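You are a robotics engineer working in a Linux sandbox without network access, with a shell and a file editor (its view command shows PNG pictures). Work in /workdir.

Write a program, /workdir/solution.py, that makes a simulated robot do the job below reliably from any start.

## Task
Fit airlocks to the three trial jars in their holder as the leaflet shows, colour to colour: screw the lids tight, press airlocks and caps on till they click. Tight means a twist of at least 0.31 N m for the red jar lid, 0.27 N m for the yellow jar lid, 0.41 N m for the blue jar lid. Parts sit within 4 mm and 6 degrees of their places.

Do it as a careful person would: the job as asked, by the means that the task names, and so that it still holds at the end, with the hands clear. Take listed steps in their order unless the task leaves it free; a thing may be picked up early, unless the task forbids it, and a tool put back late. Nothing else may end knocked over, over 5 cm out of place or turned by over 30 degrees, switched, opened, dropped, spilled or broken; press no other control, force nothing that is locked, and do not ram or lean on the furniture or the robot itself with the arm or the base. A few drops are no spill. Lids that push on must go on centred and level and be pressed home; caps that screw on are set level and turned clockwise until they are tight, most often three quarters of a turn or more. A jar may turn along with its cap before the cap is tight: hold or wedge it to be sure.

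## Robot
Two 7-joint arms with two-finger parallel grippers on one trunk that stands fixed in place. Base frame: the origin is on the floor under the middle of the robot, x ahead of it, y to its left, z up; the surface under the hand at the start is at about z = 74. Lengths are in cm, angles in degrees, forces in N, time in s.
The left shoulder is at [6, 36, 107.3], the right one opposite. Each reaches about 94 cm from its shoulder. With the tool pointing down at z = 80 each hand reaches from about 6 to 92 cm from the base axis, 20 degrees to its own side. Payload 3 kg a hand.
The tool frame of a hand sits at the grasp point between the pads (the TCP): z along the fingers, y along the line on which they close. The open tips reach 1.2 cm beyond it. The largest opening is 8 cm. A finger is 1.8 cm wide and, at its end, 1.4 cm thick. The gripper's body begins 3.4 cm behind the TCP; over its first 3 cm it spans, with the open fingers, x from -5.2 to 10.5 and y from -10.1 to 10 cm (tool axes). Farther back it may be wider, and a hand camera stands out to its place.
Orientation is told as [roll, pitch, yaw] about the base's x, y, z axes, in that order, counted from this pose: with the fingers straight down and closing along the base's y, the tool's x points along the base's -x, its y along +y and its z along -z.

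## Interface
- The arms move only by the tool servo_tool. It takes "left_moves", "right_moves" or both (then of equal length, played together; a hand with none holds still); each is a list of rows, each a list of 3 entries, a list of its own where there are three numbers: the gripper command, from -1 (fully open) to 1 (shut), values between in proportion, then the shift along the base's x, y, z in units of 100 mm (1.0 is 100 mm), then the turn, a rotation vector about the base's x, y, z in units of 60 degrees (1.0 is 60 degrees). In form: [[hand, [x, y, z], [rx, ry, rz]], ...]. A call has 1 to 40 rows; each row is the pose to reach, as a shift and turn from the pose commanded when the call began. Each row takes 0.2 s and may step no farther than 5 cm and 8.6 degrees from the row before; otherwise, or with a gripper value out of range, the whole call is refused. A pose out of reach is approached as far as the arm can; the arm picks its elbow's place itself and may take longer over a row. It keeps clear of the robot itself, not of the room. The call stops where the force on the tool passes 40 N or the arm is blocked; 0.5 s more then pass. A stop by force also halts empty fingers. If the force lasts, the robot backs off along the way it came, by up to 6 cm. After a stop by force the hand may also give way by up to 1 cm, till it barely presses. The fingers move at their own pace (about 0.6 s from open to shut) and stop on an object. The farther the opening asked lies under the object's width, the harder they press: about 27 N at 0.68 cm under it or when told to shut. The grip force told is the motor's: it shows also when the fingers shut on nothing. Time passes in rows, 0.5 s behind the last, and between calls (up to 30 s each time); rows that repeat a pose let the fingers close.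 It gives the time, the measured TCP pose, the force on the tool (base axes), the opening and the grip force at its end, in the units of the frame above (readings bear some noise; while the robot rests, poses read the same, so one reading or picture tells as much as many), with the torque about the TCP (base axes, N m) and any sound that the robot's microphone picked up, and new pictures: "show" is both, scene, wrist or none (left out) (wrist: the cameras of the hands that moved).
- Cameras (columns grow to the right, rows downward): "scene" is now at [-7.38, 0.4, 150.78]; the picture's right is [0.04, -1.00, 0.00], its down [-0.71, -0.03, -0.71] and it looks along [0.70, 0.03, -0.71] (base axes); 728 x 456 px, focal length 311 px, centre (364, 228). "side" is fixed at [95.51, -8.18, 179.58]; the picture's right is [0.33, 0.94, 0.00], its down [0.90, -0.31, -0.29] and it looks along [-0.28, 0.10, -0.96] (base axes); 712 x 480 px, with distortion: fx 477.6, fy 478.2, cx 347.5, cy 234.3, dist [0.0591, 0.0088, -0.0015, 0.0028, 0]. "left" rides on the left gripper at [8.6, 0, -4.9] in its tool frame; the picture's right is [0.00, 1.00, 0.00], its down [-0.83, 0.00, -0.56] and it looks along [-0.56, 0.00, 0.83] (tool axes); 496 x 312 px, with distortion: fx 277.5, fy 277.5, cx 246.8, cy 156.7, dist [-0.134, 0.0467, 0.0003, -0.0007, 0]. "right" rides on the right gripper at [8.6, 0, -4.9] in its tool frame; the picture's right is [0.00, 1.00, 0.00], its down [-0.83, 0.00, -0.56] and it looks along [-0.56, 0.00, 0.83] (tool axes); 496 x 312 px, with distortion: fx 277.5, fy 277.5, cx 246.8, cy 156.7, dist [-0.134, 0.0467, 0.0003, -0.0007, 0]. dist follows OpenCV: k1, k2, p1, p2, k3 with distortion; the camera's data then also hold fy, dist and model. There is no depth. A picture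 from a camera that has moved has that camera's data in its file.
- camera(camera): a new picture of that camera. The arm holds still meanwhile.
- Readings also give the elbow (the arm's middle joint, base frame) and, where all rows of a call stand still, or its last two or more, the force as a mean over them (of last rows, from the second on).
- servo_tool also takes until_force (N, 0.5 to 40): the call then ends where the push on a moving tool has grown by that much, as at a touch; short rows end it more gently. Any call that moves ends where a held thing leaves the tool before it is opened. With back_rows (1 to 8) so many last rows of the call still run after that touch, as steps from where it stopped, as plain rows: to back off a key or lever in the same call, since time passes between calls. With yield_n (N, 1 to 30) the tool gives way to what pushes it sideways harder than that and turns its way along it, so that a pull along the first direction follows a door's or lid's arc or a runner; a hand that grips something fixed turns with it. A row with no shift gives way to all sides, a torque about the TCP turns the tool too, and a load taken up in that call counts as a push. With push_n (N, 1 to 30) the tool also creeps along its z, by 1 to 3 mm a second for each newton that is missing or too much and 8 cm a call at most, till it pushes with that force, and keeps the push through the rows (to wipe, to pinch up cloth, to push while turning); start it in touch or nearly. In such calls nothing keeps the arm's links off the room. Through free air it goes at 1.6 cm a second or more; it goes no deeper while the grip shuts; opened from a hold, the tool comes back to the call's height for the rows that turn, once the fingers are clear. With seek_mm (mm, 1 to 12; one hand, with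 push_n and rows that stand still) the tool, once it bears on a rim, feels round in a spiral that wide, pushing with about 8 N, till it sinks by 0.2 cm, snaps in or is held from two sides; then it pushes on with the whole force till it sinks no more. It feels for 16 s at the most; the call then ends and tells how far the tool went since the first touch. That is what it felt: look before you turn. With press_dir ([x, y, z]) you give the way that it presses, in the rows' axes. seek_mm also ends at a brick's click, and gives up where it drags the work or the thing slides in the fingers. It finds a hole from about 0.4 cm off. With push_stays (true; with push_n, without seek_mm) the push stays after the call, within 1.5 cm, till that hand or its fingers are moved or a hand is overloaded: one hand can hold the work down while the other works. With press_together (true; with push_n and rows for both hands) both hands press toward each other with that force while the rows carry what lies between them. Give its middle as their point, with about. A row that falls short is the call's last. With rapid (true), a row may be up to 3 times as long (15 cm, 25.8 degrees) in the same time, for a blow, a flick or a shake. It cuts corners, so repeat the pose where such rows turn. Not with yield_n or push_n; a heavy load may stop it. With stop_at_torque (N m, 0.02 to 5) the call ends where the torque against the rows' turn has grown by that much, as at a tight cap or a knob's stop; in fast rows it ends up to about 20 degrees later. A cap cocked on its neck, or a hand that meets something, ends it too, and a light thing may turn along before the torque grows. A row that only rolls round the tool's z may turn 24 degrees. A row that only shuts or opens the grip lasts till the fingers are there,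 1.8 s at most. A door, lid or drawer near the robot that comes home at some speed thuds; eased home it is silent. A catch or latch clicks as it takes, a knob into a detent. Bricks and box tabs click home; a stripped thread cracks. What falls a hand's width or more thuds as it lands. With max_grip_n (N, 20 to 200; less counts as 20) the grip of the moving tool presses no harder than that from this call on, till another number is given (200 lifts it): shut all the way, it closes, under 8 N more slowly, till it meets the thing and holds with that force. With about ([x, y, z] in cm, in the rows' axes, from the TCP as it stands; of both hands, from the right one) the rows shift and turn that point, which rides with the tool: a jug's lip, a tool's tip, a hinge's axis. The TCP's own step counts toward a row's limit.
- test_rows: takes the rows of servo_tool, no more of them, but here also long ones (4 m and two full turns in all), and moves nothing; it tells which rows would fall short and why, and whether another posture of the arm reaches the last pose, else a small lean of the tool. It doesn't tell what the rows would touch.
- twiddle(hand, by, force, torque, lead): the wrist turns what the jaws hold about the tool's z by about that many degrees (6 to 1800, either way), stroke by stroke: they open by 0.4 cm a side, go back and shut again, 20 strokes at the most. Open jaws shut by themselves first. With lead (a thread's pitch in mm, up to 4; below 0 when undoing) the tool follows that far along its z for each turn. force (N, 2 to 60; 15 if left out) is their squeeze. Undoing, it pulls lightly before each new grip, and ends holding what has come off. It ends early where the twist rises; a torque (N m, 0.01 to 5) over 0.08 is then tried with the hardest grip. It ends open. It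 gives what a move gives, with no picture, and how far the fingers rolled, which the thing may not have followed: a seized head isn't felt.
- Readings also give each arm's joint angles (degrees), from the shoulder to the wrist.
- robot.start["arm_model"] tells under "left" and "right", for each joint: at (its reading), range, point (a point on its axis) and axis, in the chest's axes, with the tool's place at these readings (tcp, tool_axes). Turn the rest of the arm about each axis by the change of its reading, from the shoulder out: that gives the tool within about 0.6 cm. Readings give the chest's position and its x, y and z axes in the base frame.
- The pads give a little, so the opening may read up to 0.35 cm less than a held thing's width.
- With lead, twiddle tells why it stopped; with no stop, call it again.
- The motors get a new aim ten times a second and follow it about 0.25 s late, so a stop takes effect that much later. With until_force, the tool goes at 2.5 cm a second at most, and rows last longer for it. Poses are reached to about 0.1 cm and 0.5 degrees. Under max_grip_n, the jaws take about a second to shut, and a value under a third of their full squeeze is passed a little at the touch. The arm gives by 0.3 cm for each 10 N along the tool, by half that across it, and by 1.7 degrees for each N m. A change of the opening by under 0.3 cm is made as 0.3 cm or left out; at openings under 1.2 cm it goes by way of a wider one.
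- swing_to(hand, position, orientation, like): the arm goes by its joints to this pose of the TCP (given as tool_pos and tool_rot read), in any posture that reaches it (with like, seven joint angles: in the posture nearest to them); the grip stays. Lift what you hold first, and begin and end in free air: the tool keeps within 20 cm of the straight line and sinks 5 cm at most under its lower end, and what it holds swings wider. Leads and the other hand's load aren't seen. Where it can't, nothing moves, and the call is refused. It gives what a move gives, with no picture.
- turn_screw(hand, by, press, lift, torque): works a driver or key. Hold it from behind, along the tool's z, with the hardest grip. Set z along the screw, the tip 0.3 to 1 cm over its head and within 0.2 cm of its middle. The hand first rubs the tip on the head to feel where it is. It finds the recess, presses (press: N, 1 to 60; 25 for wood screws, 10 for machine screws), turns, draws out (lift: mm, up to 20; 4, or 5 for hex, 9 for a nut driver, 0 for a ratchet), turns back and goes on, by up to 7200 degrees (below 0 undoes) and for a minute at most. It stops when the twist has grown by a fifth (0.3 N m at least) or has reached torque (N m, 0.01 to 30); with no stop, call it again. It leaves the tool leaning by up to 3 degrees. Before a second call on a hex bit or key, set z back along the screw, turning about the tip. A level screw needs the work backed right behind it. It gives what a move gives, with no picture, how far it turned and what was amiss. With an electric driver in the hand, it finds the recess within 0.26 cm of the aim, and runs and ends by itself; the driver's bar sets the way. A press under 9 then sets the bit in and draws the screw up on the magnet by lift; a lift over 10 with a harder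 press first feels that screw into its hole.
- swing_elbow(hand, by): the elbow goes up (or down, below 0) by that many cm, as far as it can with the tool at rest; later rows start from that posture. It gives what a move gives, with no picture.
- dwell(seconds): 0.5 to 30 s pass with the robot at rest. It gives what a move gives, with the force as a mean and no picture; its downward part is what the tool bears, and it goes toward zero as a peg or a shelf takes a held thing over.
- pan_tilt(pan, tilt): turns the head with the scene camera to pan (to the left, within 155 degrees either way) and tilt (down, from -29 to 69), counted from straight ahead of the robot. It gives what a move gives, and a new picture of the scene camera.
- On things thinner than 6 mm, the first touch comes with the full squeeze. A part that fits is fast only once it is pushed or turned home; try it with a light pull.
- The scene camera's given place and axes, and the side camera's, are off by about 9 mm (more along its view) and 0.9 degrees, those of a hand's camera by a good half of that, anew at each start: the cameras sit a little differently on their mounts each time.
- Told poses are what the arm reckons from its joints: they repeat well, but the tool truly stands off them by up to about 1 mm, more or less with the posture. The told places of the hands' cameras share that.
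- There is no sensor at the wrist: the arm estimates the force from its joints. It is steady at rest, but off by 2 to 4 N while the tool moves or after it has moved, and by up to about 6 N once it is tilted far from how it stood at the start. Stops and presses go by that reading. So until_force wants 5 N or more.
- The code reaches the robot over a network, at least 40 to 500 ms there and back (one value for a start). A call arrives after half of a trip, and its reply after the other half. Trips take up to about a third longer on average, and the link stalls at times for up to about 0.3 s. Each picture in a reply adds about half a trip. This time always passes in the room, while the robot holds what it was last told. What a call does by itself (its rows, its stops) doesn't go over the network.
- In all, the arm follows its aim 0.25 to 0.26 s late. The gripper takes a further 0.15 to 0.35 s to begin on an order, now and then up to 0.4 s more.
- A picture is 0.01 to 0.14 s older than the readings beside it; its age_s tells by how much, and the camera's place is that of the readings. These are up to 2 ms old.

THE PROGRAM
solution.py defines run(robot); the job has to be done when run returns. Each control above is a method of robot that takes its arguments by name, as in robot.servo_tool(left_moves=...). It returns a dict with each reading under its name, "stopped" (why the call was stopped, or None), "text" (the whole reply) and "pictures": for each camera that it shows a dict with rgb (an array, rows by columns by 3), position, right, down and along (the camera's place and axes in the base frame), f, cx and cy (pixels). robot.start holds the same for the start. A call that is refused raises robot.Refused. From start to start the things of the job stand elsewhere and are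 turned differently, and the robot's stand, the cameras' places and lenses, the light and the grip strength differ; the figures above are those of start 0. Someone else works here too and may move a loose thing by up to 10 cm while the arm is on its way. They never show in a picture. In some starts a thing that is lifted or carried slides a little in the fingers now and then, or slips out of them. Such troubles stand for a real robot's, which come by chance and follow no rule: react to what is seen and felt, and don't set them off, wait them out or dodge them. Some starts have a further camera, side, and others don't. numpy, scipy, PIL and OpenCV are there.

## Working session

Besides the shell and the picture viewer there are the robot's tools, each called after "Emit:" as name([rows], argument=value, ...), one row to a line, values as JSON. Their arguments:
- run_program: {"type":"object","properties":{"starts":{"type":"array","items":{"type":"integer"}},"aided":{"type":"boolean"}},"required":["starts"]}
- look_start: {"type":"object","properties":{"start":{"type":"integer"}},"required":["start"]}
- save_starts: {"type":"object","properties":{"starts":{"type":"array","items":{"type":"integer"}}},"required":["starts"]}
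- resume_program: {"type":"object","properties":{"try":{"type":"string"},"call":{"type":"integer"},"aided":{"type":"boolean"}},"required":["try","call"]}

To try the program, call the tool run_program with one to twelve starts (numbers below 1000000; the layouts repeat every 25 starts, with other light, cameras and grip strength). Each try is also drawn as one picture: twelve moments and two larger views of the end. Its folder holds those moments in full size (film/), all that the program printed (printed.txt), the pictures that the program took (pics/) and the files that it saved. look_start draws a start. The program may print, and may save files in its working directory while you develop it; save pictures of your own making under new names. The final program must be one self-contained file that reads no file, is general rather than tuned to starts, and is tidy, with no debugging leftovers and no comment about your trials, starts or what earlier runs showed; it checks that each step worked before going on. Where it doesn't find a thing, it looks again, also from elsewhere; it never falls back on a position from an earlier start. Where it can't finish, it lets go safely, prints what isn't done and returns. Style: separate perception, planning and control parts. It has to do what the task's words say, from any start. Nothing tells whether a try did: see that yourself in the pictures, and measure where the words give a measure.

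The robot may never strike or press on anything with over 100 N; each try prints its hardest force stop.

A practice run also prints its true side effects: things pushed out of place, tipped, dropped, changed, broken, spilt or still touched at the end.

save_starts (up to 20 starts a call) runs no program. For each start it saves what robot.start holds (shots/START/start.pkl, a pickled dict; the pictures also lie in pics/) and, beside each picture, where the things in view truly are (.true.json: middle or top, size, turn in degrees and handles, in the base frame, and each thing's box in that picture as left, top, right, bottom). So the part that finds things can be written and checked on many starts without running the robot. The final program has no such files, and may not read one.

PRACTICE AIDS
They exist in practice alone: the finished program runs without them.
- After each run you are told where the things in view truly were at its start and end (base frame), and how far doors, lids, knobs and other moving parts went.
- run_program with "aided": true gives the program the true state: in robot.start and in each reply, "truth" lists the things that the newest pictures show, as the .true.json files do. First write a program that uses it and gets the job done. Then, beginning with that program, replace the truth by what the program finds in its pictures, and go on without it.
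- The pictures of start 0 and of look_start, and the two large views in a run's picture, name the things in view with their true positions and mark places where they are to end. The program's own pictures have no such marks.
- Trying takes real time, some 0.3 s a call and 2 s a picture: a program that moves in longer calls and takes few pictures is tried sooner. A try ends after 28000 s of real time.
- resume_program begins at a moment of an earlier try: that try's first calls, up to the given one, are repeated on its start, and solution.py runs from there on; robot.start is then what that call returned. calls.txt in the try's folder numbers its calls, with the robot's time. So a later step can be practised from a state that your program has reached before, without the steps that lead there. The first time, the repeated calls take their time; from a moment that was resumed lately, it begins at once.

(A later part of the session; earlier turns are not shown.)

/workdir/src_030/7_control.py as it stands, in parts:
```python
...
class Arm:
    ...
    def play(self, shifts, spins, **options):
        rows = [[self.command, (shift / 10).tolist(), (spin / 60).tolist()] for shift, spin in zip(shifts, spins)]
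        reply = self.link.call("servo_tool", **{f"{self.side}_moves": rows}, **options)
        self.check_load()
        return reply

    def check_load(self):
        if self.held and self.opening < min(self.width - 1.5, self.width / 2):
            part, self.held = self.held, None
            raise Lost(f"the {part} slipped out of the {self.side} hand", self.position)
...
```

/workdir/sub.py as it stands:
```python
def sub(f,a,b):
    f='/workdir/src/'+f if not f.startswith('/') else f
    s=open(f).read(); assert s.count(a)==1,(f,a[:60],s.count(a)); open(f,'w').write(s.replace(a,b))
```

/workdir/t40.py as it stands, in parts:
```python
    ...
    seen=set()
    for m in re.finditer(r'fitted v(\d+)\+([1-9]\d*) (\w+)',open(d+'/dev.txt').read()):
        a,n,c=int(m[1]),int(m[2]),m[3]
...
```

Emit:
run_program(starts=[300,301,302,303,304,305,306,307,308,309,310,312], aided=true)

```text
start 300: the program ran to its end; ended at 284 s after 107 calls; force stops 0; side effects: none; picture: runs/031_start300/film.png
truly, at the start (base frame, cm): red trial jar middle [73.8, 16.3, 80.4], turned 172.0 degrees; white float middle [84.0, -11.3, 75.1], turned -92.0 degrees; yellow trial jar middle [90.6, 33.3, 76.7], turned -91.0 degrees; white float middle [76.7, -30.6, 75.1], turned 2.0 degrees; blue trial jar middle [77.5, 26.0, 80.4], turned -90.0 degrees; white float middle [72.1, -22.7, 76.6], turned 26.0 degrees; red jar lid middle [68.5, 37.9, 75.9], turned -17.0 degrees; red airlock middle [78.0, -19.0, 79.3], turned -90.0 degrees; red airlock cap middle [75.7, -9.3, 75.6], turned 15.0 degrees; yellow jar lid middle [68.5, 26.0, 75.9], turned -90.0 degrees; yellow airlock middle [94.2, -26.4, 75.7], turned -5.0 degrees; yellow airlock cap middle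 [62.8, -12.4, 75.6], turned 103.0 degrees; blue jar lid middle [55.6, 34.6, 75.9], turned 12.0 degrees; blue airlock middle [83.0, 5.1, 76.3], turned 15.0 degrees; blue airlock cap middle [50.5, -2.9, 74.6], turned 40.0 degrees; jar holder middle [64.0, 6.0, 76.8], turned -90.0 degrees
truly, at the end (base frame, cm): red trial jar middle [73.8, 16.3, 80.4], turned 172.0 degrees; white float middle [84.0, -11.3, 75.1], turned -92.0 degrees; yellow trial jar middle [90.6, 33.3, 76.7], turned -91.0 degrees; white float middle [68.1, -32.9, 75.1], turned 42.0 degrees; blue trial jar middle [77.5, 26.0, 80.4], turned -90.0 degrees; white float middle [72.1, -22.7, 76.6], turned 26.0 degrees; red jar lid middle [68.5, 37.9, 75.9], turned -17.0 degrees; red airlock middle [78.0, -19.0, 79.3], turned -90.0 degrees; red airlock cap middle [75.7, -9.3, 75.6], turned 15.0 degrees; yellow jar lid middle [68.5, 26.0, 75.9], turned -90.0 degrees; yellow airlock middle [94.2, -26.4, 75.7], turned -5.0 degrees; yellow airlock cap middle [62.8, -12.4, 75.6], turned 103.0 degrees; blue jar lid middle [55.6, 34.6, 75.9], turned 12.0 degrees; blue airlock middle [83.0, 5.1, 76.3], turned 15.0 degrees; blue airlock cap middle [50.5, -2.9, 74.6], turned 40.0 degrees; straining cloth middle [67.0, -45.1, 76.0], its own corners [[63.6, -39.5, 74.1], [62.1, -49.5, 74.1], [69.2, -53.0, 74.1], [72.8, -35.5, 74.1]], 29% lying open
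found 15 views 45 ghosts [('white float', [77.0, -31.0, 75.0])] fix [0.93, 0.69, 0.67, 0.74] []

start 301: the program ran to its end; ended at 117 s after 43 calls; force stops 0; side effects: none; picture: runs/031_start301/film.png
truly, at the start (base frame, cm): red trial jar middle [74.5, 22.1, 80.4], turned -114.0 degrees; white float middle [75.3, 12.9, 76.6], turned 106.0 degrees; yellow trial jar middle [91.9, 42.6, 76.8], turned 90.0 degrees; white float middle [71.1, -17.3, 76.6], turned 119.0 degrees; blue trial jar middle [77.5, 31.0, 80.4], turned -90.0 degrees; white float middle [69.2, -25.1, 75.0], turned -178.0 degrees; red jar lid middle [67.1, 45.4, 75.9], turned -114.0 degrees; red airlock middle [91.9, -17.7, 75.7], turned 178.0 degrees; red airlock cap middle [70.1, -8.0, 75.6], turned -107.0 degrees; yellow jar lid middle [68.5, 31.0, 75.9], turned -90.0 degrees; yellow airlock middle [77.1, -30.7, 75.7], turned 88.0 degrees; yellow airlock cap middle [51.6, 4.0, 74.6], turned 162.0 degrees; blue jar lid middle [57.3, 39.4, 75.9], turned 174.0 degrees; blue airlock middle [84.4, 15.1, 75.9], turned -27.0 degrees; blue airlock cap middle [62.9, -14.6, 75.6], turned 83.0 degrees; jar holder middle [64.0, 11.0, 76.8], turned -90.0 degrees
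truly, at the end (base frame, cm): red trial jar middle [74.5, 22.1, 80.4], turned -114.0 degrees; white float middle [75.3, 12.9, 76.6], turned 106.0 degrees; yellow trial jar middle [91.9, 42.6, 76.8], turned 90.0 degrees; white float middle [71.1, -17.3, 76.6], turned 119.0 degrees; blue trial jar middle [77.5, 31.0, 80.4], turned -90.0 degrees; white float middle [69.2, -25.1, 75.0], turned -178.0 degrees; red jar lid middle [67.1, 45.4, 75.9], turned -114.0 degrees; red airlock middle [91.9, -17.7, 75.7], turned 178.0 degrees; red airlock cap middle [70.1, -8.0, 75.6], turned -107.0 degrees; yellow jar lid middle [68.5, 31.0, 75.9], turned -90.0 degrees; yellow airlock middle [77.1, -30.7, 75.7], turned 88.0 degrees; yellow airlock cap middle [51.6, 4.0, 74.6], turned 162.0 degrees; blue jar lid middle [57.3, 39.4, 75.9], turned 174.0 degrees; blue airlock middle [84.4, 15.1, 75.9], turned -27.0 degrees; blue airlock cap middle [62.9, -14.6, 75.6], turned 83.0 degrees; straining cloth middle [67.0, -40.1, 76.0], its own corners [[63.6, -34.5, 74.1], [62.1, -44.5, 74.1], [69.2, -48.0, 74.1], [72.8, -30.5, 74.1]], 29% lying open
found 15 views 19 ghosts [] fix [0.95, 0.77, 0.66, 0.69] []

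start 302: the program ran to its end; ended at 103 s after 43 calls; force stops 0; side effects: none; picture: runs/031_start302/film.png
truly, at the start (base frame, cm): red trial jar middle [75.2, 2.2, 80.4], turned -97.0 degrees; white float middle [83.1, -18.7, 75.6], turned -134.0 degrees; yellow trial jar middle [87.1, 30.7, 79.4], turned 114.0 degrees; white float middle [69.5, -24.0, 76.6], turned -90.0 degrees; blue trial jar middle [76.2, 10.5, 80.4], turned -146.0 degrees; white float middle [83.4, -34.2, 75.0], turned -128.0 degrees; red jar lid middle [66.8, 30.7, 75.9], turned 66.0 degrees; red airlock middle [74.5, -24.4, 76.7], turned -178.0 degrees; red airlock cap middle [75.3, -9.5, 75.6], turned 118.0 degrees; yellow jar lid middle [70.5, 21.0, 75.9], turned 99.0 degrees; yellow airlock middle [81.4, -25.3, 76.6], turned 166.0 degrees; yellow airlock cap middle [67.3, -40.0, 74.6], turned 101.0 degrees; blue jar lid middle [57.3, 31.5, 75.9], turned -44.0 degrees; blue airlock middle [82.4, -7.8, 76.6], turned -7.0 degrees; blue airlock cap middle [60.8, -17.6, 75.6], turned 97.0 degrees; jar holder middle [64.0, 1.0, 76.8], turned -90.0 degrees
truly, at the end (base frame, cm): red trial jar middle [75.2, 2.2, 80.4], turned -97.0 degrees; white float middle [83.1, -18.7, 75.6], turned -134.0 degrees; yellow trial jar middle [87.1, 30.7, 79.4], turned 114.0 degrees; white float middle [69.5, -24.0, 76.6], turned -90.0 degrees; blue trial jar middle [76.2, 10.5, 80.4], turned -146.0 degrees; white float middle [83.4, -34.2, 75.0], turned -128.0 degrees; red jar lid middle [66.8, 30.7, 75.9], turned 66.0 degrees; red airlock middle [74.5, -24.4, 76.7], turned -178.0 degrees; red airlock cap middle [75.3, -9.5, 75.6], turned 118.0 degrees; yellow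 jar lid middle [70.5, 21.0, 75.9], turned 99.0 degrees; yellow airlock middle [81.4, -25.3, 76.6], turned 166.0 degrees; yellow airlock cap middle [67.3, -40.0, 74.6], turned 101.0 degrees; blue jar lid middle [57.3, 31.5, 75.9], turned -44.0 degrees; blue airlock middle [82.4, -7.8, 76.6], turned -7.0 degrees; blue airlock cap middle [60.8, -17.6, 75.6], turned 97.0 degrees; straining cloth middle [67.0, -50.1, 76.0], its own corners [[63.6, -44.5, 74.1], [62.1, -54.5, 74.1], [69.2, -58.0, 74.1], [72.8, -40.5, 74.1]], 29% lying open
found 15 views 19 ghosts [] fix [0.94, 0.66, 0.63, 0.68] []

start 303: the program ran to its end; ended at 72 s after 40 calls; force stops 0; side effects: none; picture: runs/031_start303/film.png
truly, at the start (base frame, cm): red trial jar middle [70.8, 7.3, 80.4], turned -139.0 degrees; white float middle [67.2, -7.9, 76.6], turned 139.0 degrees; yellow trial jar middle [86.5, 38.8, 76.8], turned -86.0 degrees; white float middle [67.7, -16.7, 76.6], turned 39.0 degrees; blue trial jar middle [72.5, 23.1, 80.4], turned -33.0 degrees; white float middle [67.6, -25.1, 76.6], turned -157.0 degrees; red jar lid middle [63.5, 35.0, 75.9], turned -90.0 degrees; red airlock middle [76.4, -19.7, 76.6], turned 164.0 degrees; red airlock cap middle [74.5, -4.2, 75.6], turned -87.0 degrees; yellow jar lid middle [63.5, 26.0, 75.9], turned -90.0 degrees; yellow airlock middle [76.8, -35.1, 75.7], turned 80.0 degrees; yellow airlock cap middle [55.3, -28.9, 75.3], turned -107.0 degrees; blue jar lid middle [52.3, 33.9, 75.9], turned -49.0 degrees; blue airlock middle [80.1, -10.9, 75.6], turned 0.0 degrees; blue airlock cap middle [49.5, 1.0, 75.1], turned -12.0 degrees; straining cloth middle [62.0, -45.1, 76.0], its own corners [[58.6, -39.5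, 74.1], [57.1, -49.5, 74.1], [64.2, -53.0, 74.1], [67.8, -35.5, 74.1]], 29% lying open
truly, at the end (base frame, cm): red trial jar middle [70.8, 7.3, 80.4], turned -139.0 degrees; white float middle [67.2, -7.9, 76.6], turned 139.0 degrees; yellow trial jar middle [86.5, 38.8, 76.8], turned -86.0 degrees; white float middle [67.7, -16.7, 76.6], turned 39.0 degrees; blue trial jar middle [72.5, 23.1, 80.4], turned -33.0 degrees; white float middle [67.6, -25.1, 76.6], turned -157.0 degrees; red jar lid middle [63.5, 35.0, 75.9], turned -90.0 degrees; red airlock middle [76.4, -19.7, 76.6], turned 164.0 degrees; red airlock cap middle [74.5, -4.2, 75.6], turned -87.0 degrees; yellow jar lid middle [63.5, 26.0, 75.9], turned -90.0 degrees; yellow airlock middle [76.8, -35.1, 75.7], turned 80.0 degrees; yellow airlock cap middle [55.3, -28.9, 75.3], turned -107.0 degrees; blue jar lid middle [52.3, 33.9, 75.9], turned -49.0 degrees; blue airlock middle [80.1, -10.9, 75.6], turned 0.0 degrees; blue airlock cap middle [49.5, 1.0, 75.1], turned -12.0 degrees; straining cloth middle [62.0, -45.1, 76.0], its own corners [[58.6, -39.5, 74.1], [57.1, -49.5, 74.1], [64.2, -53.0, 74.1], [67.8, -35.5, 74.1]], 29% lying open
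found 15 views 18 ghosts [] fix [0.95, 0.69, 0.62, 0.66] []

start 304: the program ran to its end; ended at 106 s after 43 calls; force stops 0; side effects: none; picture: runs/031_start304/film.png
truly, at the start (base frame, cm): red trial jar middle [71.8, 5.3, 80.4], turned -1.0 degrees; white float middle [67.7, -9.1, 76.6], turned 12.0 degrees; yellow trial jar middle [73.3, 44.9, 76.8], turned -5.0 degrees; white float middle [68.1, -22.7, 76.6], turned 121.0 degrees; blue trial jar middle [75.1, 20.7, 80.4], turned -23.0 degrees; white float middle [64.9, -35.1, 75.0], turned 176.0 degrees; red jar lid middle [63.5, 30.0, 75.9], turned -90.0 degrees; red airlock middle [73.0, -24.0, 79.3], turned -90.0 degrees; red airlock cap middle [76.3, -4.3, 75.6], turned 121.0 degrees; yellow jar lid middle [63.5, 21.0, 75.9], turned -90.0 degrees; yellow airlock middle [73.2, -38.8, 75.7], turned -90.0 degrees; yellow airlock cap middle [60.6, -23.1, 75.6], turned -28.0 degrees; blue jar lid middle [55.2, 27.8, 75.9], turned 98.0 degrees; blue airlock middle [70.1, -15.3, 76.6], turned -104.0 degrees; blue airlock cap middle [45.9, -3.9, 74.6], turned -128.0 degrees; jar holder middle [59.0, 1.0, 76.8], turned -90.0 degrees
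truly, at the end (base frame, cm): red trial jar middle [71.8, 5.3, 80.4], turned -1.0 degrees; white float middle [67.7, -9.1, 76.6], turned 12.0 degrees; yellow trial jar middle [73.3, 44.9, 76.8], turned -5.0 degrees; white float middle [68.1, -22.7, 76.6], turned 121.0 degrees; blue trial jar middle [75.1, 20.7, 80.4], turned -23.0 degrees; white float middle [64.9, -35.1, 75.0], turned 176.0 degrees; red jar lid middle [63.5, 30.0, 75.9], turned -90.0 degrees; red airlock middle [73.0, -24.0, 79.3], turned -90.0 degrees; red airlock cap middle [76.3, -4.3, 75.6], turned 121.0 degrees; yellow jar lid middle [63.5, 21.0, 75.9], turned -90.0 degrees; yellow airlock middle [73.2, -38.8, 75.7], turned -90.0 degrees; yellow airlock cap middle [60.6, -23.1, 75.6], turned -28.0 degrees; blue jar lid middle [55.2, 27.8, 75.9], turned 98.0 degrees; blue airlock middle [70.1, -15.3, 76.6], turned -104.0 degrees; blue airlock cap middle [45.9, -3.9, 74.6], turned -128.0 degrees; straining cloth middle [62.0, -50.1, 76.0], its own corners [[58.6, -44.5, 74.1], [57.1, -54.5, 74.1], [64.2, -58.0, 74.1], [67.8, -40.5, 74.1]], 29% lying open
found 15 views 19 ghosts [] fix [0.91, 0.72, 0.48, 0.73] []

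start 305: the program ran to its end; ended at 124 s after 48 calls; force stops 0; side effects: none; picture: runs/031_start305/film.png
truly, at the start (base frame, cm): red trial jar middle [75.8, 1.1, 80.4], turned 25.0 degrees; white float middle [68.9, -1.7, 76.6], turned -78.0 degrees; yellow trial jar middle [81.1, 27.2, 79.4], turned 14.0 degrees; white float middle [64.0, -29.0, 76.0], turned 44.0 degrees; blue trial jar middle [75.1, 14.9, 80.4], turned -93.0 degrees; white float middle [62.6, -36.9, 76.0], turned -46.0 degrees; red jar lid middle [64.1, 29.4, 75.9], turned -11.0 degrees; red airlock middle [66.5, -32.6, 76.6], turned -93.0 degrees; red airlock cap middle [76.8, -12.3, 75.6], turned 8.0 degrees; yellow jar lid middle [65.6, 16.6, 75.9], turned 24.0 degrees; yellow airlock middle [84.5, -45.5, 75.7], turned -48.0 degrees; yellow airlock cap middle [52.4, -40.0, 74.6], turned -18.0 degrees; blue jar lid middle [48.2, 23.9, 75.4], turned -137.0 degrees; blue airlock middle [76.0, -21.1, 76.6], turned -179.0 degrees; blue airlock cap middle [61.3, -43.7, 74.6], turned 139.0 degrees; jar holder middle [59.0, -4.0, 76.8], turned -90.0 degrees
truly, at the end (base frame, cm): red trial jar middle [75.8, 1.1, 80.4], turned 25.0 degrees; white float middle [68.9, -1.7, 76.6], turned -78.0 degrees; yellow trial jar middle [81.1, 27.2, 79.4], turned 14.0 degrees; white float middle [64.0, -29.0, 76.0], turned 44.0 degrees; blue trial jar middle [75.1, 14.9, 80.4], turned -93.0 degrees; white float middle [62.6, -36.9, 76.0], turned -46.0 degrees; red jar lid middle [64.1, 29.4, 75.9], turned -11.0 degrees; red airlock middle [66.5, -32.6, 76.6], turned -93.0 degrees; red airlock cap middle [76.8, -12.3, 75.6], turned 8.0 degrees; yellow jar lid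 middle [65.6, 16.6, 75.9], turned 24.0 degrees; yellow airlock middle [84.5, -45.5, 75.7], turned -48.0 degrees; yellow airlock cap middle [52.4, -40.0, 74.6], turned -18.0 degrees; blue jar lid middle [48.2, 23.9, 75.4], turned -137.0 degrees; blue airlock middle [76.0, -21.1, 76.6], turned -179.0 degrees; blue airlock cap middle [61.3, -43.7, 74.6], turned 139.0 degrees; straining cloth middle [62.0, -55.1, 76.0], its own corners [[58.6, -49.5, 74.1], [57.1, -59.5, 74.1], [64.2, -63.0, 74.1], [67.8, -45.5, 74.1]], 29% lying open
found 15 views 21 ghosts [] fix [0.95, 0.69, 0.8, 0.64] []

start 306: the program ran to its end; ended at 109 s after 43 calls; force stops 0; side effects: none; picture: runs/031_start306/film.png
truly, at the start (base frame, cm): red trial jar middle [77.5, 6.1, 80.4], turned 102.0 degrees; white float middle [73.7, -13.5, 76.6], turned 112.0 degrees; yellow trial jar middle [77.2, 43.2, 76.8], turned -2.0 degrees; white float middle [69.5, -21.7, 76.6], turned 117.0 degrees; blue trial jar middle [79.8, 20.6, 80.4], turned -3.0 degrees; white float middle [84.9, -23.3, 75.0], turned -95.0 degrees; red jar lid middle [67.1, 32.2, 75.9], turned -53.0 degrees; red airlock middle [69.1, -28.0, 76.6], turned -115.0 degrees; red airlock cap middle [76.5, -3.7, 75.6], turned -2.0 degrees; yellow jar lid middle [68.5, 21.0, 75.9], turned -90.0 degrees; yellow airlock middle [91.5, -34.3, 75.7], turned 174.0 degrees; yellow airlock cap middle [64.9, -35.8, 74.6], turned -47.0 degrees; blue jar lid middle [56.6, 30.6, 75.9], turned -45.0 degrees; blue airlock middle [79.7, -14.7, 76.6], turned -82.0 degrees; blue airlock cap middle [49.8, -6.7, 74.6], turned 149.0 degrees; jar holder middle [64.0, 1.0, 76.8], turned -90.0 degrees
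truly, at the end (base frame, cm): red trial jar middle [77.5, 6.1, 80.4], turned 102.0 degrees; white float middle [73.7, -13.5, 76.6], turned 112.0 degrees; yellow trial jar middle [77.2, 43.2, 76.8], turned -2.0 degrees; white float middle [69.5, -21.7, 76.6], turned 117.0 degrees; blue trial jar middle [79.8, 20.6, 80.4], turned -3.0 degrees; white float middle [84.9, -23.3, 75.0], turned -95.0 degrees; red jar lid middle [67.1, 32.2, 75.9], turned -53.0 degrees; red airlock middle [69.1, -28.0, 76.6], turned -115.0 degrees; red airlock cap middle [76.5, -3.7, 75.6], turned -2.0 degrees; yellow jar lid middle [68.5, 21.0, 75.9], turned -90.0 degrees; yellow airlock middle [91.5, -34.3, 75.7], turned 174.0 degrees; yellow airlock cap middle [64.9, -35.8, 74.6], turned -47.0 degrees; blue jar lid middle [56.6, 30.6, 75.9], turned -45.0 degrees; blue airlock middle [79.7, -14.7, 76.6], turned -82.0 degrees; blue airlock cap middle [49.8, -6.7, 74.6], turned 149.0 degrees; airlock leaflet middle [96.0, 1.8, 87.3], turned -92.0 degrees
found 15 views 19 ghosts [] fix [0.94, 0.71, 0.77, 0.68] []

start 307: the program ran to its end; ended at 119 s after 47 calls; force stops 0; side effects: none; picture: runs/031_start307/film.png
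truly, at the start (base frame, cm): red trial jar middle [74.5, 14.0, 80.4], turned -104.0 degrees; white float middle [78.8, -10.9, 75.1], turned -83.0 degrees; yellow trial jar middle [80.1, 37.4, 79.4], turned -36.0 degrees; white float middle [64.5, -19.0, 76.6], turned -90.0 degrees; blue trial jar middle [72.5, 26.0, 80.4], turned -90.0 degrees; white float middle [67.3, -23.3, 76.6], turned 127.0 degrees; red jar lid middle [62.3, 38.6, 75.9], turned -99.0 degrees; red airlock middle [73.0, -19.0, 79.3], turned -90.0 degrees; red airlock cap middle [68.9, 4.1, 75.6], turned 11.0 degrees; yellow jar lid middle [63.5, 26.0, 75.9], turned -90.0 degrees; yellow airlock middle [76.5, -24.1, 76.6], turned -168.0 degrees; yellow airlock cap middle [62.2, -13.2, 75.6], turned -130.0 degrees; blue jar lid middle [52.4, 39.6, 75.7], turned 170.0 degrees; blue airlock middle [74.8, 5.3, 76.6], turned -156.0 degrees; blue airlock cap middle [44.1, -1.5, 74.6], turned 169.0 degrees; jar holder middle [59.0, 6.0, 76.8], turned -90.0 degrees
truly, at the end (base frame, cm): red trial jar middle [74.5, 14.0, 80.4], turned -104.0 degrees; white float middle [78.8, -10.9, 75.1], turned -83.0 degrees; yellow trial jar middle [80.1, 37.4, 79.4], turned -36.0 degrees; white float middle [64.5, -19.0, 76.6], turned -90.0 degrees; blue trial jar middle [72.5, 26.0, 80.4], turned -90.0 degrees; white float middle [67.3, -23.3, 76.6], turned 127.0 degrees; red jar lid middle [62.3, 38.6, 75.9], turned -99.0 degrees; red airlock middle [73.0, -19.0, 79.3], turned -90.0 degrees; red airlock cap middle [68.9, 4.1, 75.6], turned 11.0 degrees; yellow jar lid middle [63.5, 26.0, 75.9], turned -90.0 degrees; yellow airlock middle [76.5, -24.1, 76.6], turned -168.0 degrees; yellow airlock cap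 middle [62.2, -13.2, 75.6], turned -130.0 degrees; blue jar lid middle [52.4, 39.6, 75.7], turned 170.0 degrees; blue airlock middle [74.8, 5.3, 76.6], turned -156.0 degrees; blue airlock cap middle [44.1, -1.5, 74.6], turned 169.0 degrees; grey board middle [64.0, 6.0, 75.6], turned -90.0 degrees
found 15 views 20 ghosts [] fix [0.95, 0.67, 0.73, 0.71] []

start 308: the program ran to its end; ended at 102 s after 42 calls; force stops 0; side effects: none; picture: runs/031_start308/film.png
truly, at the start (base frame, cm): red trial jar middle [72.5, 12.0, 80.4], turned -90.0 degrees; white float middle [73.4, 3.6, 76.6], turned -168.0 degrees; yellow trial jar middle [75.3, 46.1, 76.8], turned -23.0 degrees; white float middle [73.6, -34.9, 75.0], turned -4.0 degrees; blue trial jar middle [72.5, 21.0, 80.4], turned -90.0 degrees; white float middle [64.5, -30.0, 76.6], turned -90.0 degrees; red jar lid middle [62.1, 34.6, 75.9], turned -11.0 degrees; red airlock middle [76.4, -23.4, 76.6], turned 99.0 degrees; red airlock cap middle [68.1, -18.1, 75.6], turned -11.0 degrees; yellow jar lid middle [63.5, 21.0, 75.9], turned -90.0 degrees; yellow airlock middle [68.6, -30.6, 76.6], turned 88.0 degrees; yellow airlock cap middle [47.7, -6.7, 74.6], turned -163.0 degrees; blue jar lid middle [47.9, 30.1, 75.0], turned -28.0 degrees; blue airlock middle [73.8, -14.1, 76.6], turned 168.0 degrees; blue airlock cap middle [56.0, -22.4, 75.6], turned 54.0 degrees; jar holder middle [59.0, 1.0, 76.8], turned -90.0 degrees
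truly, at the end (base frame, cm): red trial jar middle [72.5, 12.0, 80.4], turned -90.0 degrees; white float middle [73.4, 3.6, 76.6], turned -168.0 degrees; yellow trial jar middle [75.3, 46.1, 76.8], turned -23.0 degrees; white float middle [73.6, -34.9, 75.0], turned -4.0 degrees; blue trial jar middle [72.5, 21.0, 80.4], turned -90.0 degrees; white float middle [64.5, -30.0, 76.6], turned -90.0 degrees; red jar lid middle [62.1, 34.6, 75.9], turned -11.0 degrees; red airlock middle [76.4, -23.4, 76.6], turned 172.0 degrees; red airlock cap middle [68.1, -18.1, 75.6], turned -11.0 degrees; yellow jar lid middle [63.5, 21.0, 75.9], turned -90.0 degrees; yellow airlock middle [68.7, -27.5, 76.7], turned -14.0 degrees; yellow airlock cap middle [47.7, -6.7, 74.6], turned -163.0 degrees; blue jar lid middle [47.9, 30.1, 75.0], turned -28.0 degrees; blue airlock middle [73.8, -14.1, 76.6], turned 87.0 degrees; blue airlock cap middle [56.0, -22.4, 75.6], turned 54.0 degrees; straining cloth middle [62.0, -50.1, 76.0], its own corners [[58.6, -44.5, 74.1], [57.1, -54.5, 74.1], [64.2, -58.0, 74.1], [67.8, -40.5, 74.1]], 29% lying open
found 15 views 19 ghosts [] fix [0.95, 0.65, 0.7, 0.77] ['yellow airlock r0.72 err 3.19 dtilt 0']

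start 309: the program ran to its end; ended at 72 s after 40 calls; force stops 0; side effects: none; picture: runs/031_start309/film.png
truly, at the start (base frame, cm): red trial jar middle [73.6, -3.9, 80.4], turned 140.0 degrees; white float middle [66.0, -21.5, 76.6], turned 16.0 degrees; yellow trial jar middle [76.4, 33.5, 79.4], turned 101.0 degrees; white float middle [66.3, -28.4, 76.6], turned -90.0 degrees; blue trial jar middle [72.5, 16.0, 80.4], turned -90.0 degrees; white float middle [66.5, -37.4, 76.6], turned 80.0 degrees; red jar lid middle [63.5, 25.0, 75.9], turned -90.0 degrees; red airlock middle [73.0, -29.0, 79.3], turned -90.0 degrees; red airlock cap middle [71.8, 7.1, 75.6], turned -104.0 degrees; yellow jar lid middle [63.5, 16.0, 75.9], turned -90.0 degrees; yellow airlock middle [71.0, -45.2, 75.7], turned 81.0 degrees; yellow airlock cap middle [44.4, -15.4, 74.6], turned -133.0 degrees; blue jar lid middle [58.2, 33.1, 75.0], turned 153.0 degrees; blue airlock middle [76.8, -16.6, 76.6], turned 68.0 degrees; blue airlock cap middle [53.6, -42.6, 74.6], turned -179.0 degrees; jar holder middle [59.0, -4.0, 76.8], turned -90.0 degrees
truly, at the end (base frame, cm): red trial jar middle [73.6, -3.9, 80.4], turned 140.0 degrees; white float middle [66.0, -21.5, 76.6], turned 16.0 degrees; yellow trial jar middle [76.4, 33.5, 79.4], turned 101.0 degrees; white float middle [66.3, -28.4, 76.6], turned -90.0 degrees; blue trial jar middle [72.5, 16.0, 80.4], turned -90.0 degrees; white float middle [66.5, -37.4, 76.6], turned 80.0 degrees; red jar lid middle [63.5, 25.0, 75.9], turned -90.0 degrees; red airlock middle [73.0, -29.0, 79.3], turned -90.0 degrees; red airlock cap middle [71.8, 7.1, 75.6], turned -104.0 degrees; yellow jar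 lid middle [63.5, 16.0, 75.9], turned -90.0 degrees; yellow airlock middle [71.0, -45.2, 75.7], turned 81.0 degrees; yellow airlock cap middle [44.4, -15.4, 74.6], turned -133.0 degrees; blue jar lid middle [58.2, 33.1, 75.0], turned 153.0 degrees; blue airlock middle [76.8, -16.6, 76.6], turned 68.0 degrees; blue airlock cap middle [53.6, -42.6, 74.6], turned -179.0 degrees; straining cloth middle [62.0, -55.1, 76.0], its own corners [[58.6, -49.5, 74.1], [57.1, -59.5, 74.1], [64.2, -63.0, 74.1], [67.8, -45.5, 74.1]], 29% lying open
found 15 views 18 ghosts [] fix [0.92, 0.7, 0.71, 0.64] []

start 310: the program ran to its end; ended at 107 s after 47 calls; force stops 0; side effects: none; picture: runs/031_start310/film.png
truly, at the start (base frame, cm): red trial jar middle [70.6, 12.9, 80.4], turned 96.0 degrees; white float middle [78.7, 5.0, 75.0], turned 87.0 degrees; yellow trial jar middle [75.2, 48.7, 76.8], turned 5.0 degrees; white float middle [64.5, -19.0, 76.6], turned -90.0 degrees; blue trial jar middle [71.5, 22.4, 80.4], turned 132.0 degrees; white float middle [80.3, -18.5, 75.1], turned 88.0 degrees; red jar lid middle [63.0, 41.0, 75.7], turned 93.0 degrees; red airlock middle [69.3, -20.2, 76.6], turned -168.0 degrees; red airlock cap middle [69.8, -3.4, 75.6], turned 135.0 degrees; yellow jar lid middle [63.5, 26.0, 75.9], turned -90.0 degrees; yellow airlock middle [73.0, -25.0, 79.3], turned -90.0 degrees; yellow airlock cap middle [48.2, -6.9, 74.6], turned -154.0 degrees; blue jar lid middle [53.4, 36.6, 75.9], turned 114.0 degrees; blue airlock middle [78.2, -9.4, 76.5], turned -13.0 degrees; blue airlock cap middle [57.3, -27.0, 75.6], turned -115.0 degrees; jar holder middle [59.0, 6.0, 76.8], turned -90.0 degrees
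truly, at the end (base frame, cm): red trial jar middle [70.6, 12.9, 80.4], turned 96.0 degrees; white float middle [78.7, 5.0, 75.0], turned 87.0 degrees; yellow trial jar middle [75.2, 48.7, 76.8], turned 5.0 degrees; white float middle [64.5, -19.0, 76.6], turned -90.0 degrees; blue trial jar middle [71.5, 22.4, 80.4], turned 132.0 degrees; white float middle [80.3, -18.5, 75.1], turned 88.0 degrees; red jar lid middle [63.0, 41.0, 75.7], turned 93.0 degrees; red airlock middle [69.3, -20.2, 76.6], turned -168.0 degrees; red airlock cap middle [69.8, -3.4, 75.6], turned 135.0 degrees; yellow jar lid middle [63.5, 26.0, 75.9], turned -90.0 degrees; yellow airlock middle [73.0, -25.0, 79.3], turned -90.0 degrees; yellow airlock cap middle [48.2, -6.9, 74.6], turned -154.0 degrees; blue jar lid middle [53.4, 36.6, 75.9], turned 114.0 degrees; blue airlock middle [78.2, -9.4, 76.5], turned -13.0 degrees; blue airlock cap middle [57.3, -27.0, 75.6], turned -115.0 degrees; airlock leaflet middle [91.0, 6.0, 87.3], turned -90.0 degrees
found 15 views 20 ghosts [] fix [0.94, 0.71, 0.56, 0.66] ['white float r0.56 err 0.05 dtilt 0']

start 312: the program ran to its end; ended at 108 s after 44 calls; force stops 0; side effects: none; picture: runs/031_start312/film.png
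truly, at the start (base frame, cm): red trial jar middle [72.5, 2.0, 80.4], turned -90.0 degrees; white float middle [68.6, -21.1, 76.6], turned 41.0 degrees; yellow trial jar middle [85.8, 23.1, 76.8], turned 94.0 degrees; white float middle [64.5, -34.0, 76.6], turned -90.0 degrees; blue trial jar middle [70.0, 11.0, 80.4], turned 20.0 degrees; white float middle [78.7, -32.2, 75.0], turned -89.0 degrees; red jar lid middle [61.7, 25.6, 75.8], turned -144.0 degrees; red airlock middle [73.0, -34.0, 79.3], turned -90.0 degrees; red airlock cap middle [75.9, -18.4, 75.6], turned 59.0 degrees; yellow jar lid middle [72.7, -8.4, 75.9], turned -58.0 degrees; yellow airlock middle [73.0, -40.0, 79.3], turned -90.0 degrees; yellow airlock cap middle [50.3, -16.3, 75.3], turned 80.0 degrees; blue jar lid middle [49.4, 19.1, 75.6], turned 83.0 degrees; blue airlock middle [73.0, -28.0, 79.3], turned -90.0 degrees; blue airlock cap middle [56.3, -48.0, 74.6], turned -100.0 degrees; jar holder middle [59.0, -9.0, 76.8], turned -90.0 degrees
truly, at the end (base frame, cm): red trial jar middle [72.5, 2.0, 80.4], turned -90.0 degrees; white float middle [68.6, -21.1, 76.6], turned 41.0 degrees; yellow trial jar middle [85.8, 23.1, 76.8], turned 94.0 degrees; white float middle [64.5, -34.0, 76.6], turned -90.0 degrees; blue trial jar middle [70.0, 11.0, 80.4], turned 20.0 degrees; white float middle [78.7, -32.2, 75.0], turned -89.0 degrees; red jar lid middle [61.7, 25.6, 75.8], turned -144.0 degrees; red airlock middle [73.0, -34.0, 79.3], turned -90.0 degrees; red airlock cap middle [75.9, -18.4, 75.6], turned 59.0 degrees; yellow jar lid middle [72.7, -8.4, 75.9], turned -58.0 degrees; yellow airlock middle [73.0, -40.0, 79.3], turned -90.0 degrees; yellow airlock cap middle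 [50.3, -16.3, 75.3], turned 80.0 degrees; blue jar lid middle [49.4, 19.1, 75.6], turned 83.0 degrees; blue airlock middle [73.0, -28.0, 79.3], turned -90.0 degrees; blue airlock cap middle [56.3, -48.0, 74.6], turned -100.0 degrees; grey board middle [64.0, -9.0, 75.6], turned -90.0 degrees
found 15 views 19 ghosts [] fix [0.96, 0.68, 0.49, 0.72] []
```

```bash
cd /workdir; grep -H -A3 "left the tool" runs/02[3-9]_*/dev.txt runs/030_*/dev.txt | grep -v "swing posture\|^--" | cut -c1-210 | grep "stopped \(servo\|swing\)\|PRINT" | sed 's/; the commanded.*//; s/runs\///; s/\/dev.txt//' | head -60; cat src/0_base.py
```

```text
023_start175:[386 734s w1387] stopped servo_tool stopped in row 1 (right hand): the held thing left the tool
023_start175-[386 734s w1387] PRINT the yellow airlock slipped out of the right hand
025_start129:[282 526s w1142] stopped servo_tool stopped in row 2 (right hand): the held thing left the tool
025_start129-[282 526s w1142] PRINT the red airlock slipped out of the right hand
025_start129:[321 609s w1278] stopped servo_tool stopped in row 4 (right hand): the held thing left the tool
025_start129-[321 609s w1278] PRINT the blue airlock slipped out of the right hand
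025_start144:[84 169s w304] stopped servo_tool stopped in row 2 (left hand): the held thing left the tool
025_start144-[85 171s w308] PRINT the blue jar slipped out of the left hand
028_start235:[483 880s w1734] stopped swing_to stopped (left hand): the held thing left the tool
028_start235-[483 880s w1734] PRINT the red cap slipped out of the left hand
028_start238:[156 295s w493] stopped swing_to stopped (left hand): the held thing left the tool
028_start238-[156 295s w493] PRINT the red lid slipped out of the left hand
028_start238:[400 738s w1337] stopped servo_tool stopped in row 2 (right hand): the held thing left the tool
028_start238-[400 738s w1337] PRINT the white float slipped out of the right hand
028_start239:[107 218s w416] stopped servo_tool stopped in row 4 (left hand): the held thing left the tool
028_start239-[108 221s w419] PRINT the blue jar slipped out of the left hand
028_start250:[128 276s w444] stopped servo_tool stopped in row 4 (left hand): the held thing left the tool
028_start250-[128 276s w444] PRINT the yellow jar slipped out of the left hand
029_start246:[151 330s w789] stopped servo_tool stopped in row 2 (left hand): the held thing left the tool
029_start246-[152 332s w791] PRINT the red lid slipped out of the left hand
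029_start248:[150 283s w646] stopped servo_tool stopped in row 5 (right hand): the held thing left the tool
029_start248-[150 283s w646] PRINT the blue lid slipped out of the right hand
029_start248:[324 591s w1207] stopped servo_tool stopped in row 6 (right hand): the held thing left the tool
029_start248-[324 591s w1207] PRINT the red airlock slipped out of the right hand
029_start253:[381 790s w1521] stopped servo_tool stopped in row 5 (left hand): the held thing left the tool
029_start253-[381 790s w1521] PRINT the blue airlock slipped out of the left hand
030_start256:[346 811s w2131] stopped servo_tool stopped in row 4 (right hand): the held thing left the tool
030_start256-[346 811s w2131] PRINT the yellow airlock slipped out of the right hand
030_start267:[270 588s w1468] stopped swing_to stopped (right hand): the held thing left the tool
030_start267-[270 588s w1468] PRINT the yellow airlock slipped out of the right hand
030_start267:[447 1037s w2370] stopped swing_to stopped (right hand): the held thing left the tool
030_start267-[447 1037s w2370] PRINT the blue cap slipped out of the right hand
030_start270:[240 578s w1328] stopped swing_to stopped (left hand): the held thing left the tool
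030_start270:[240 578s w1328] PRINT the left arm's swing fell short: stopped (left hand): the held thing left the tool
030_start277:[369 818s w2026] stopped servo_tool stopped in row 4 (right hand): the held thing left the tool
030_start277-[369 818s w2026] PRINT the blue airlock slipped out of the right hand
"""Fits lids, airlocks, floats and caps to three trial jars in their holder.

Lengths are in cm, angles in degrees unless said otherwise, all in the robot's base frame.
The file runs from geometry and the kit's shapes over perception, planning and control to the job.
"""
import warnings
from collections import Counter
from contextlib import suppress
from copy import copy
from dataclasses import dataclass, field, replace
from functools import cache, cached_property, partial
from itertools import chain, pairwise, product

import cv2
import numpy as np
from scipy.spatial.transform import Rotation as Rot

# ======================================================================== geometry

X, Y, UP = np.eye(3)
TOOL_DOWN = np.diag([-1.0, 1.0, -1.0])
HALF_ROLL = np.diag([-1.0, -1.0, 1.0])


def unit(v):
    v = np.asarray(v, float)
    return v / np.linalg.norm(v, axis=-1, keepdims=True)


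def orthonormal(m):
    u, _, vt = np.linalg.svd(m)
    return u @ vt


def turn(axis, degrees):
    """Rotation matrices about an axis."""
    return Rot.from_rotvec(np.multiply.outer(np.radians(degrees), axis)).as_matrix()


def angle_between(a, b):
    return np.degrees(np.arccos(np.clip(np.sum(a * b, -1), -1, 1)))


def bearing(v):
    return np.degrees(np.arctan2(v[1], v[0]))


def shortest_turn(a, b):
    """The rotation that takes one direction to another."""
    return Rot.align_vectors([b], [a])[0].as_matrix()


def frame_along(axis):
    """Axes whose z is the given direction."""
    x = unit(np.cross(Y if abs(axis[1]) < 0.9 else X, axis))
    return np.column_stack([x, np.cross(axis, x), axis])


def tool_axes(heading, lean=0.0):
    """A tool that points down, its fingers leaning toward the heading, its camera behind them."""
    return turn(UP, heading) @ turn(Y, -lean) @ TOOL_DOWN


def directions(count, lowest=-1.0):
    """Evenly spread unit vectors, from straight up down to the given z."""
    k = np.arange(count)
    z = np.linspace(1, lowest, count)
    return np.column_stack([np.sqrt(1 - z * z) * np.cos(2.4 * k), np.sqrt(1 - z * z) * np.sin(2.4 * k), z])


def grid(*ranges):
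    return np.stack(np.meshgrid(*ranges, indexing="ij"), -1).reshape(-1, len(ranges))


def corners(low, high):
    return grid(*zip(low, high)).astype(float)


def circles(profile, count=48):
    """Points on the circles (height, radius) round the z axis."""
    a = np.arange(count) * 2 * np.pi / count
    return np.concatenate([np.column_stack([r * np.cos(a), r * np.sin(a), np.full(count, t)]) for t, r in profile])


def placed(points, positions, rots):
    """The points of a rigid thing, at each of its poses."""
    return points @ rots.transpose(0, 2, 1) + positions[:, None]


def ramp(value, low, high):
    return np.clip((value - low) / (high - low), 0, 1)
```

```bash
cd /workdir && python - <<'E'
from sub import sub
sub('7_control.py','''        self.check_load()
        return reply

    def check_load(self):
        if self.held and self.opening < min(self.width - 1.5, self.width / 2):
''','''        self.check_load(reply)
        return reply

    def check_load(self, reply):
        empty = "left the tool" in str(reply["stopped"]) or self.opening < min(self.width - 1.5, self.width / 2)
        if self.held and empty:
''')
sub('7_control.py','''        self.check_load()
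        if np.linalg''','''        self.check_load(reply)
        if np.linalg''')
E
grep -n "check_load" src/*.py mock.py; awk 'length>120' src/*.py; ./build.sh dev; rm -rf src_032; cp -r src src_032
```

```text
src/7_control.py:91:        self.check_load(reply)
src/7_control.py:94:    def check_load(self, reply):
src/7_control.py:137:        self.check_load(reply)
2279 solution.py
```

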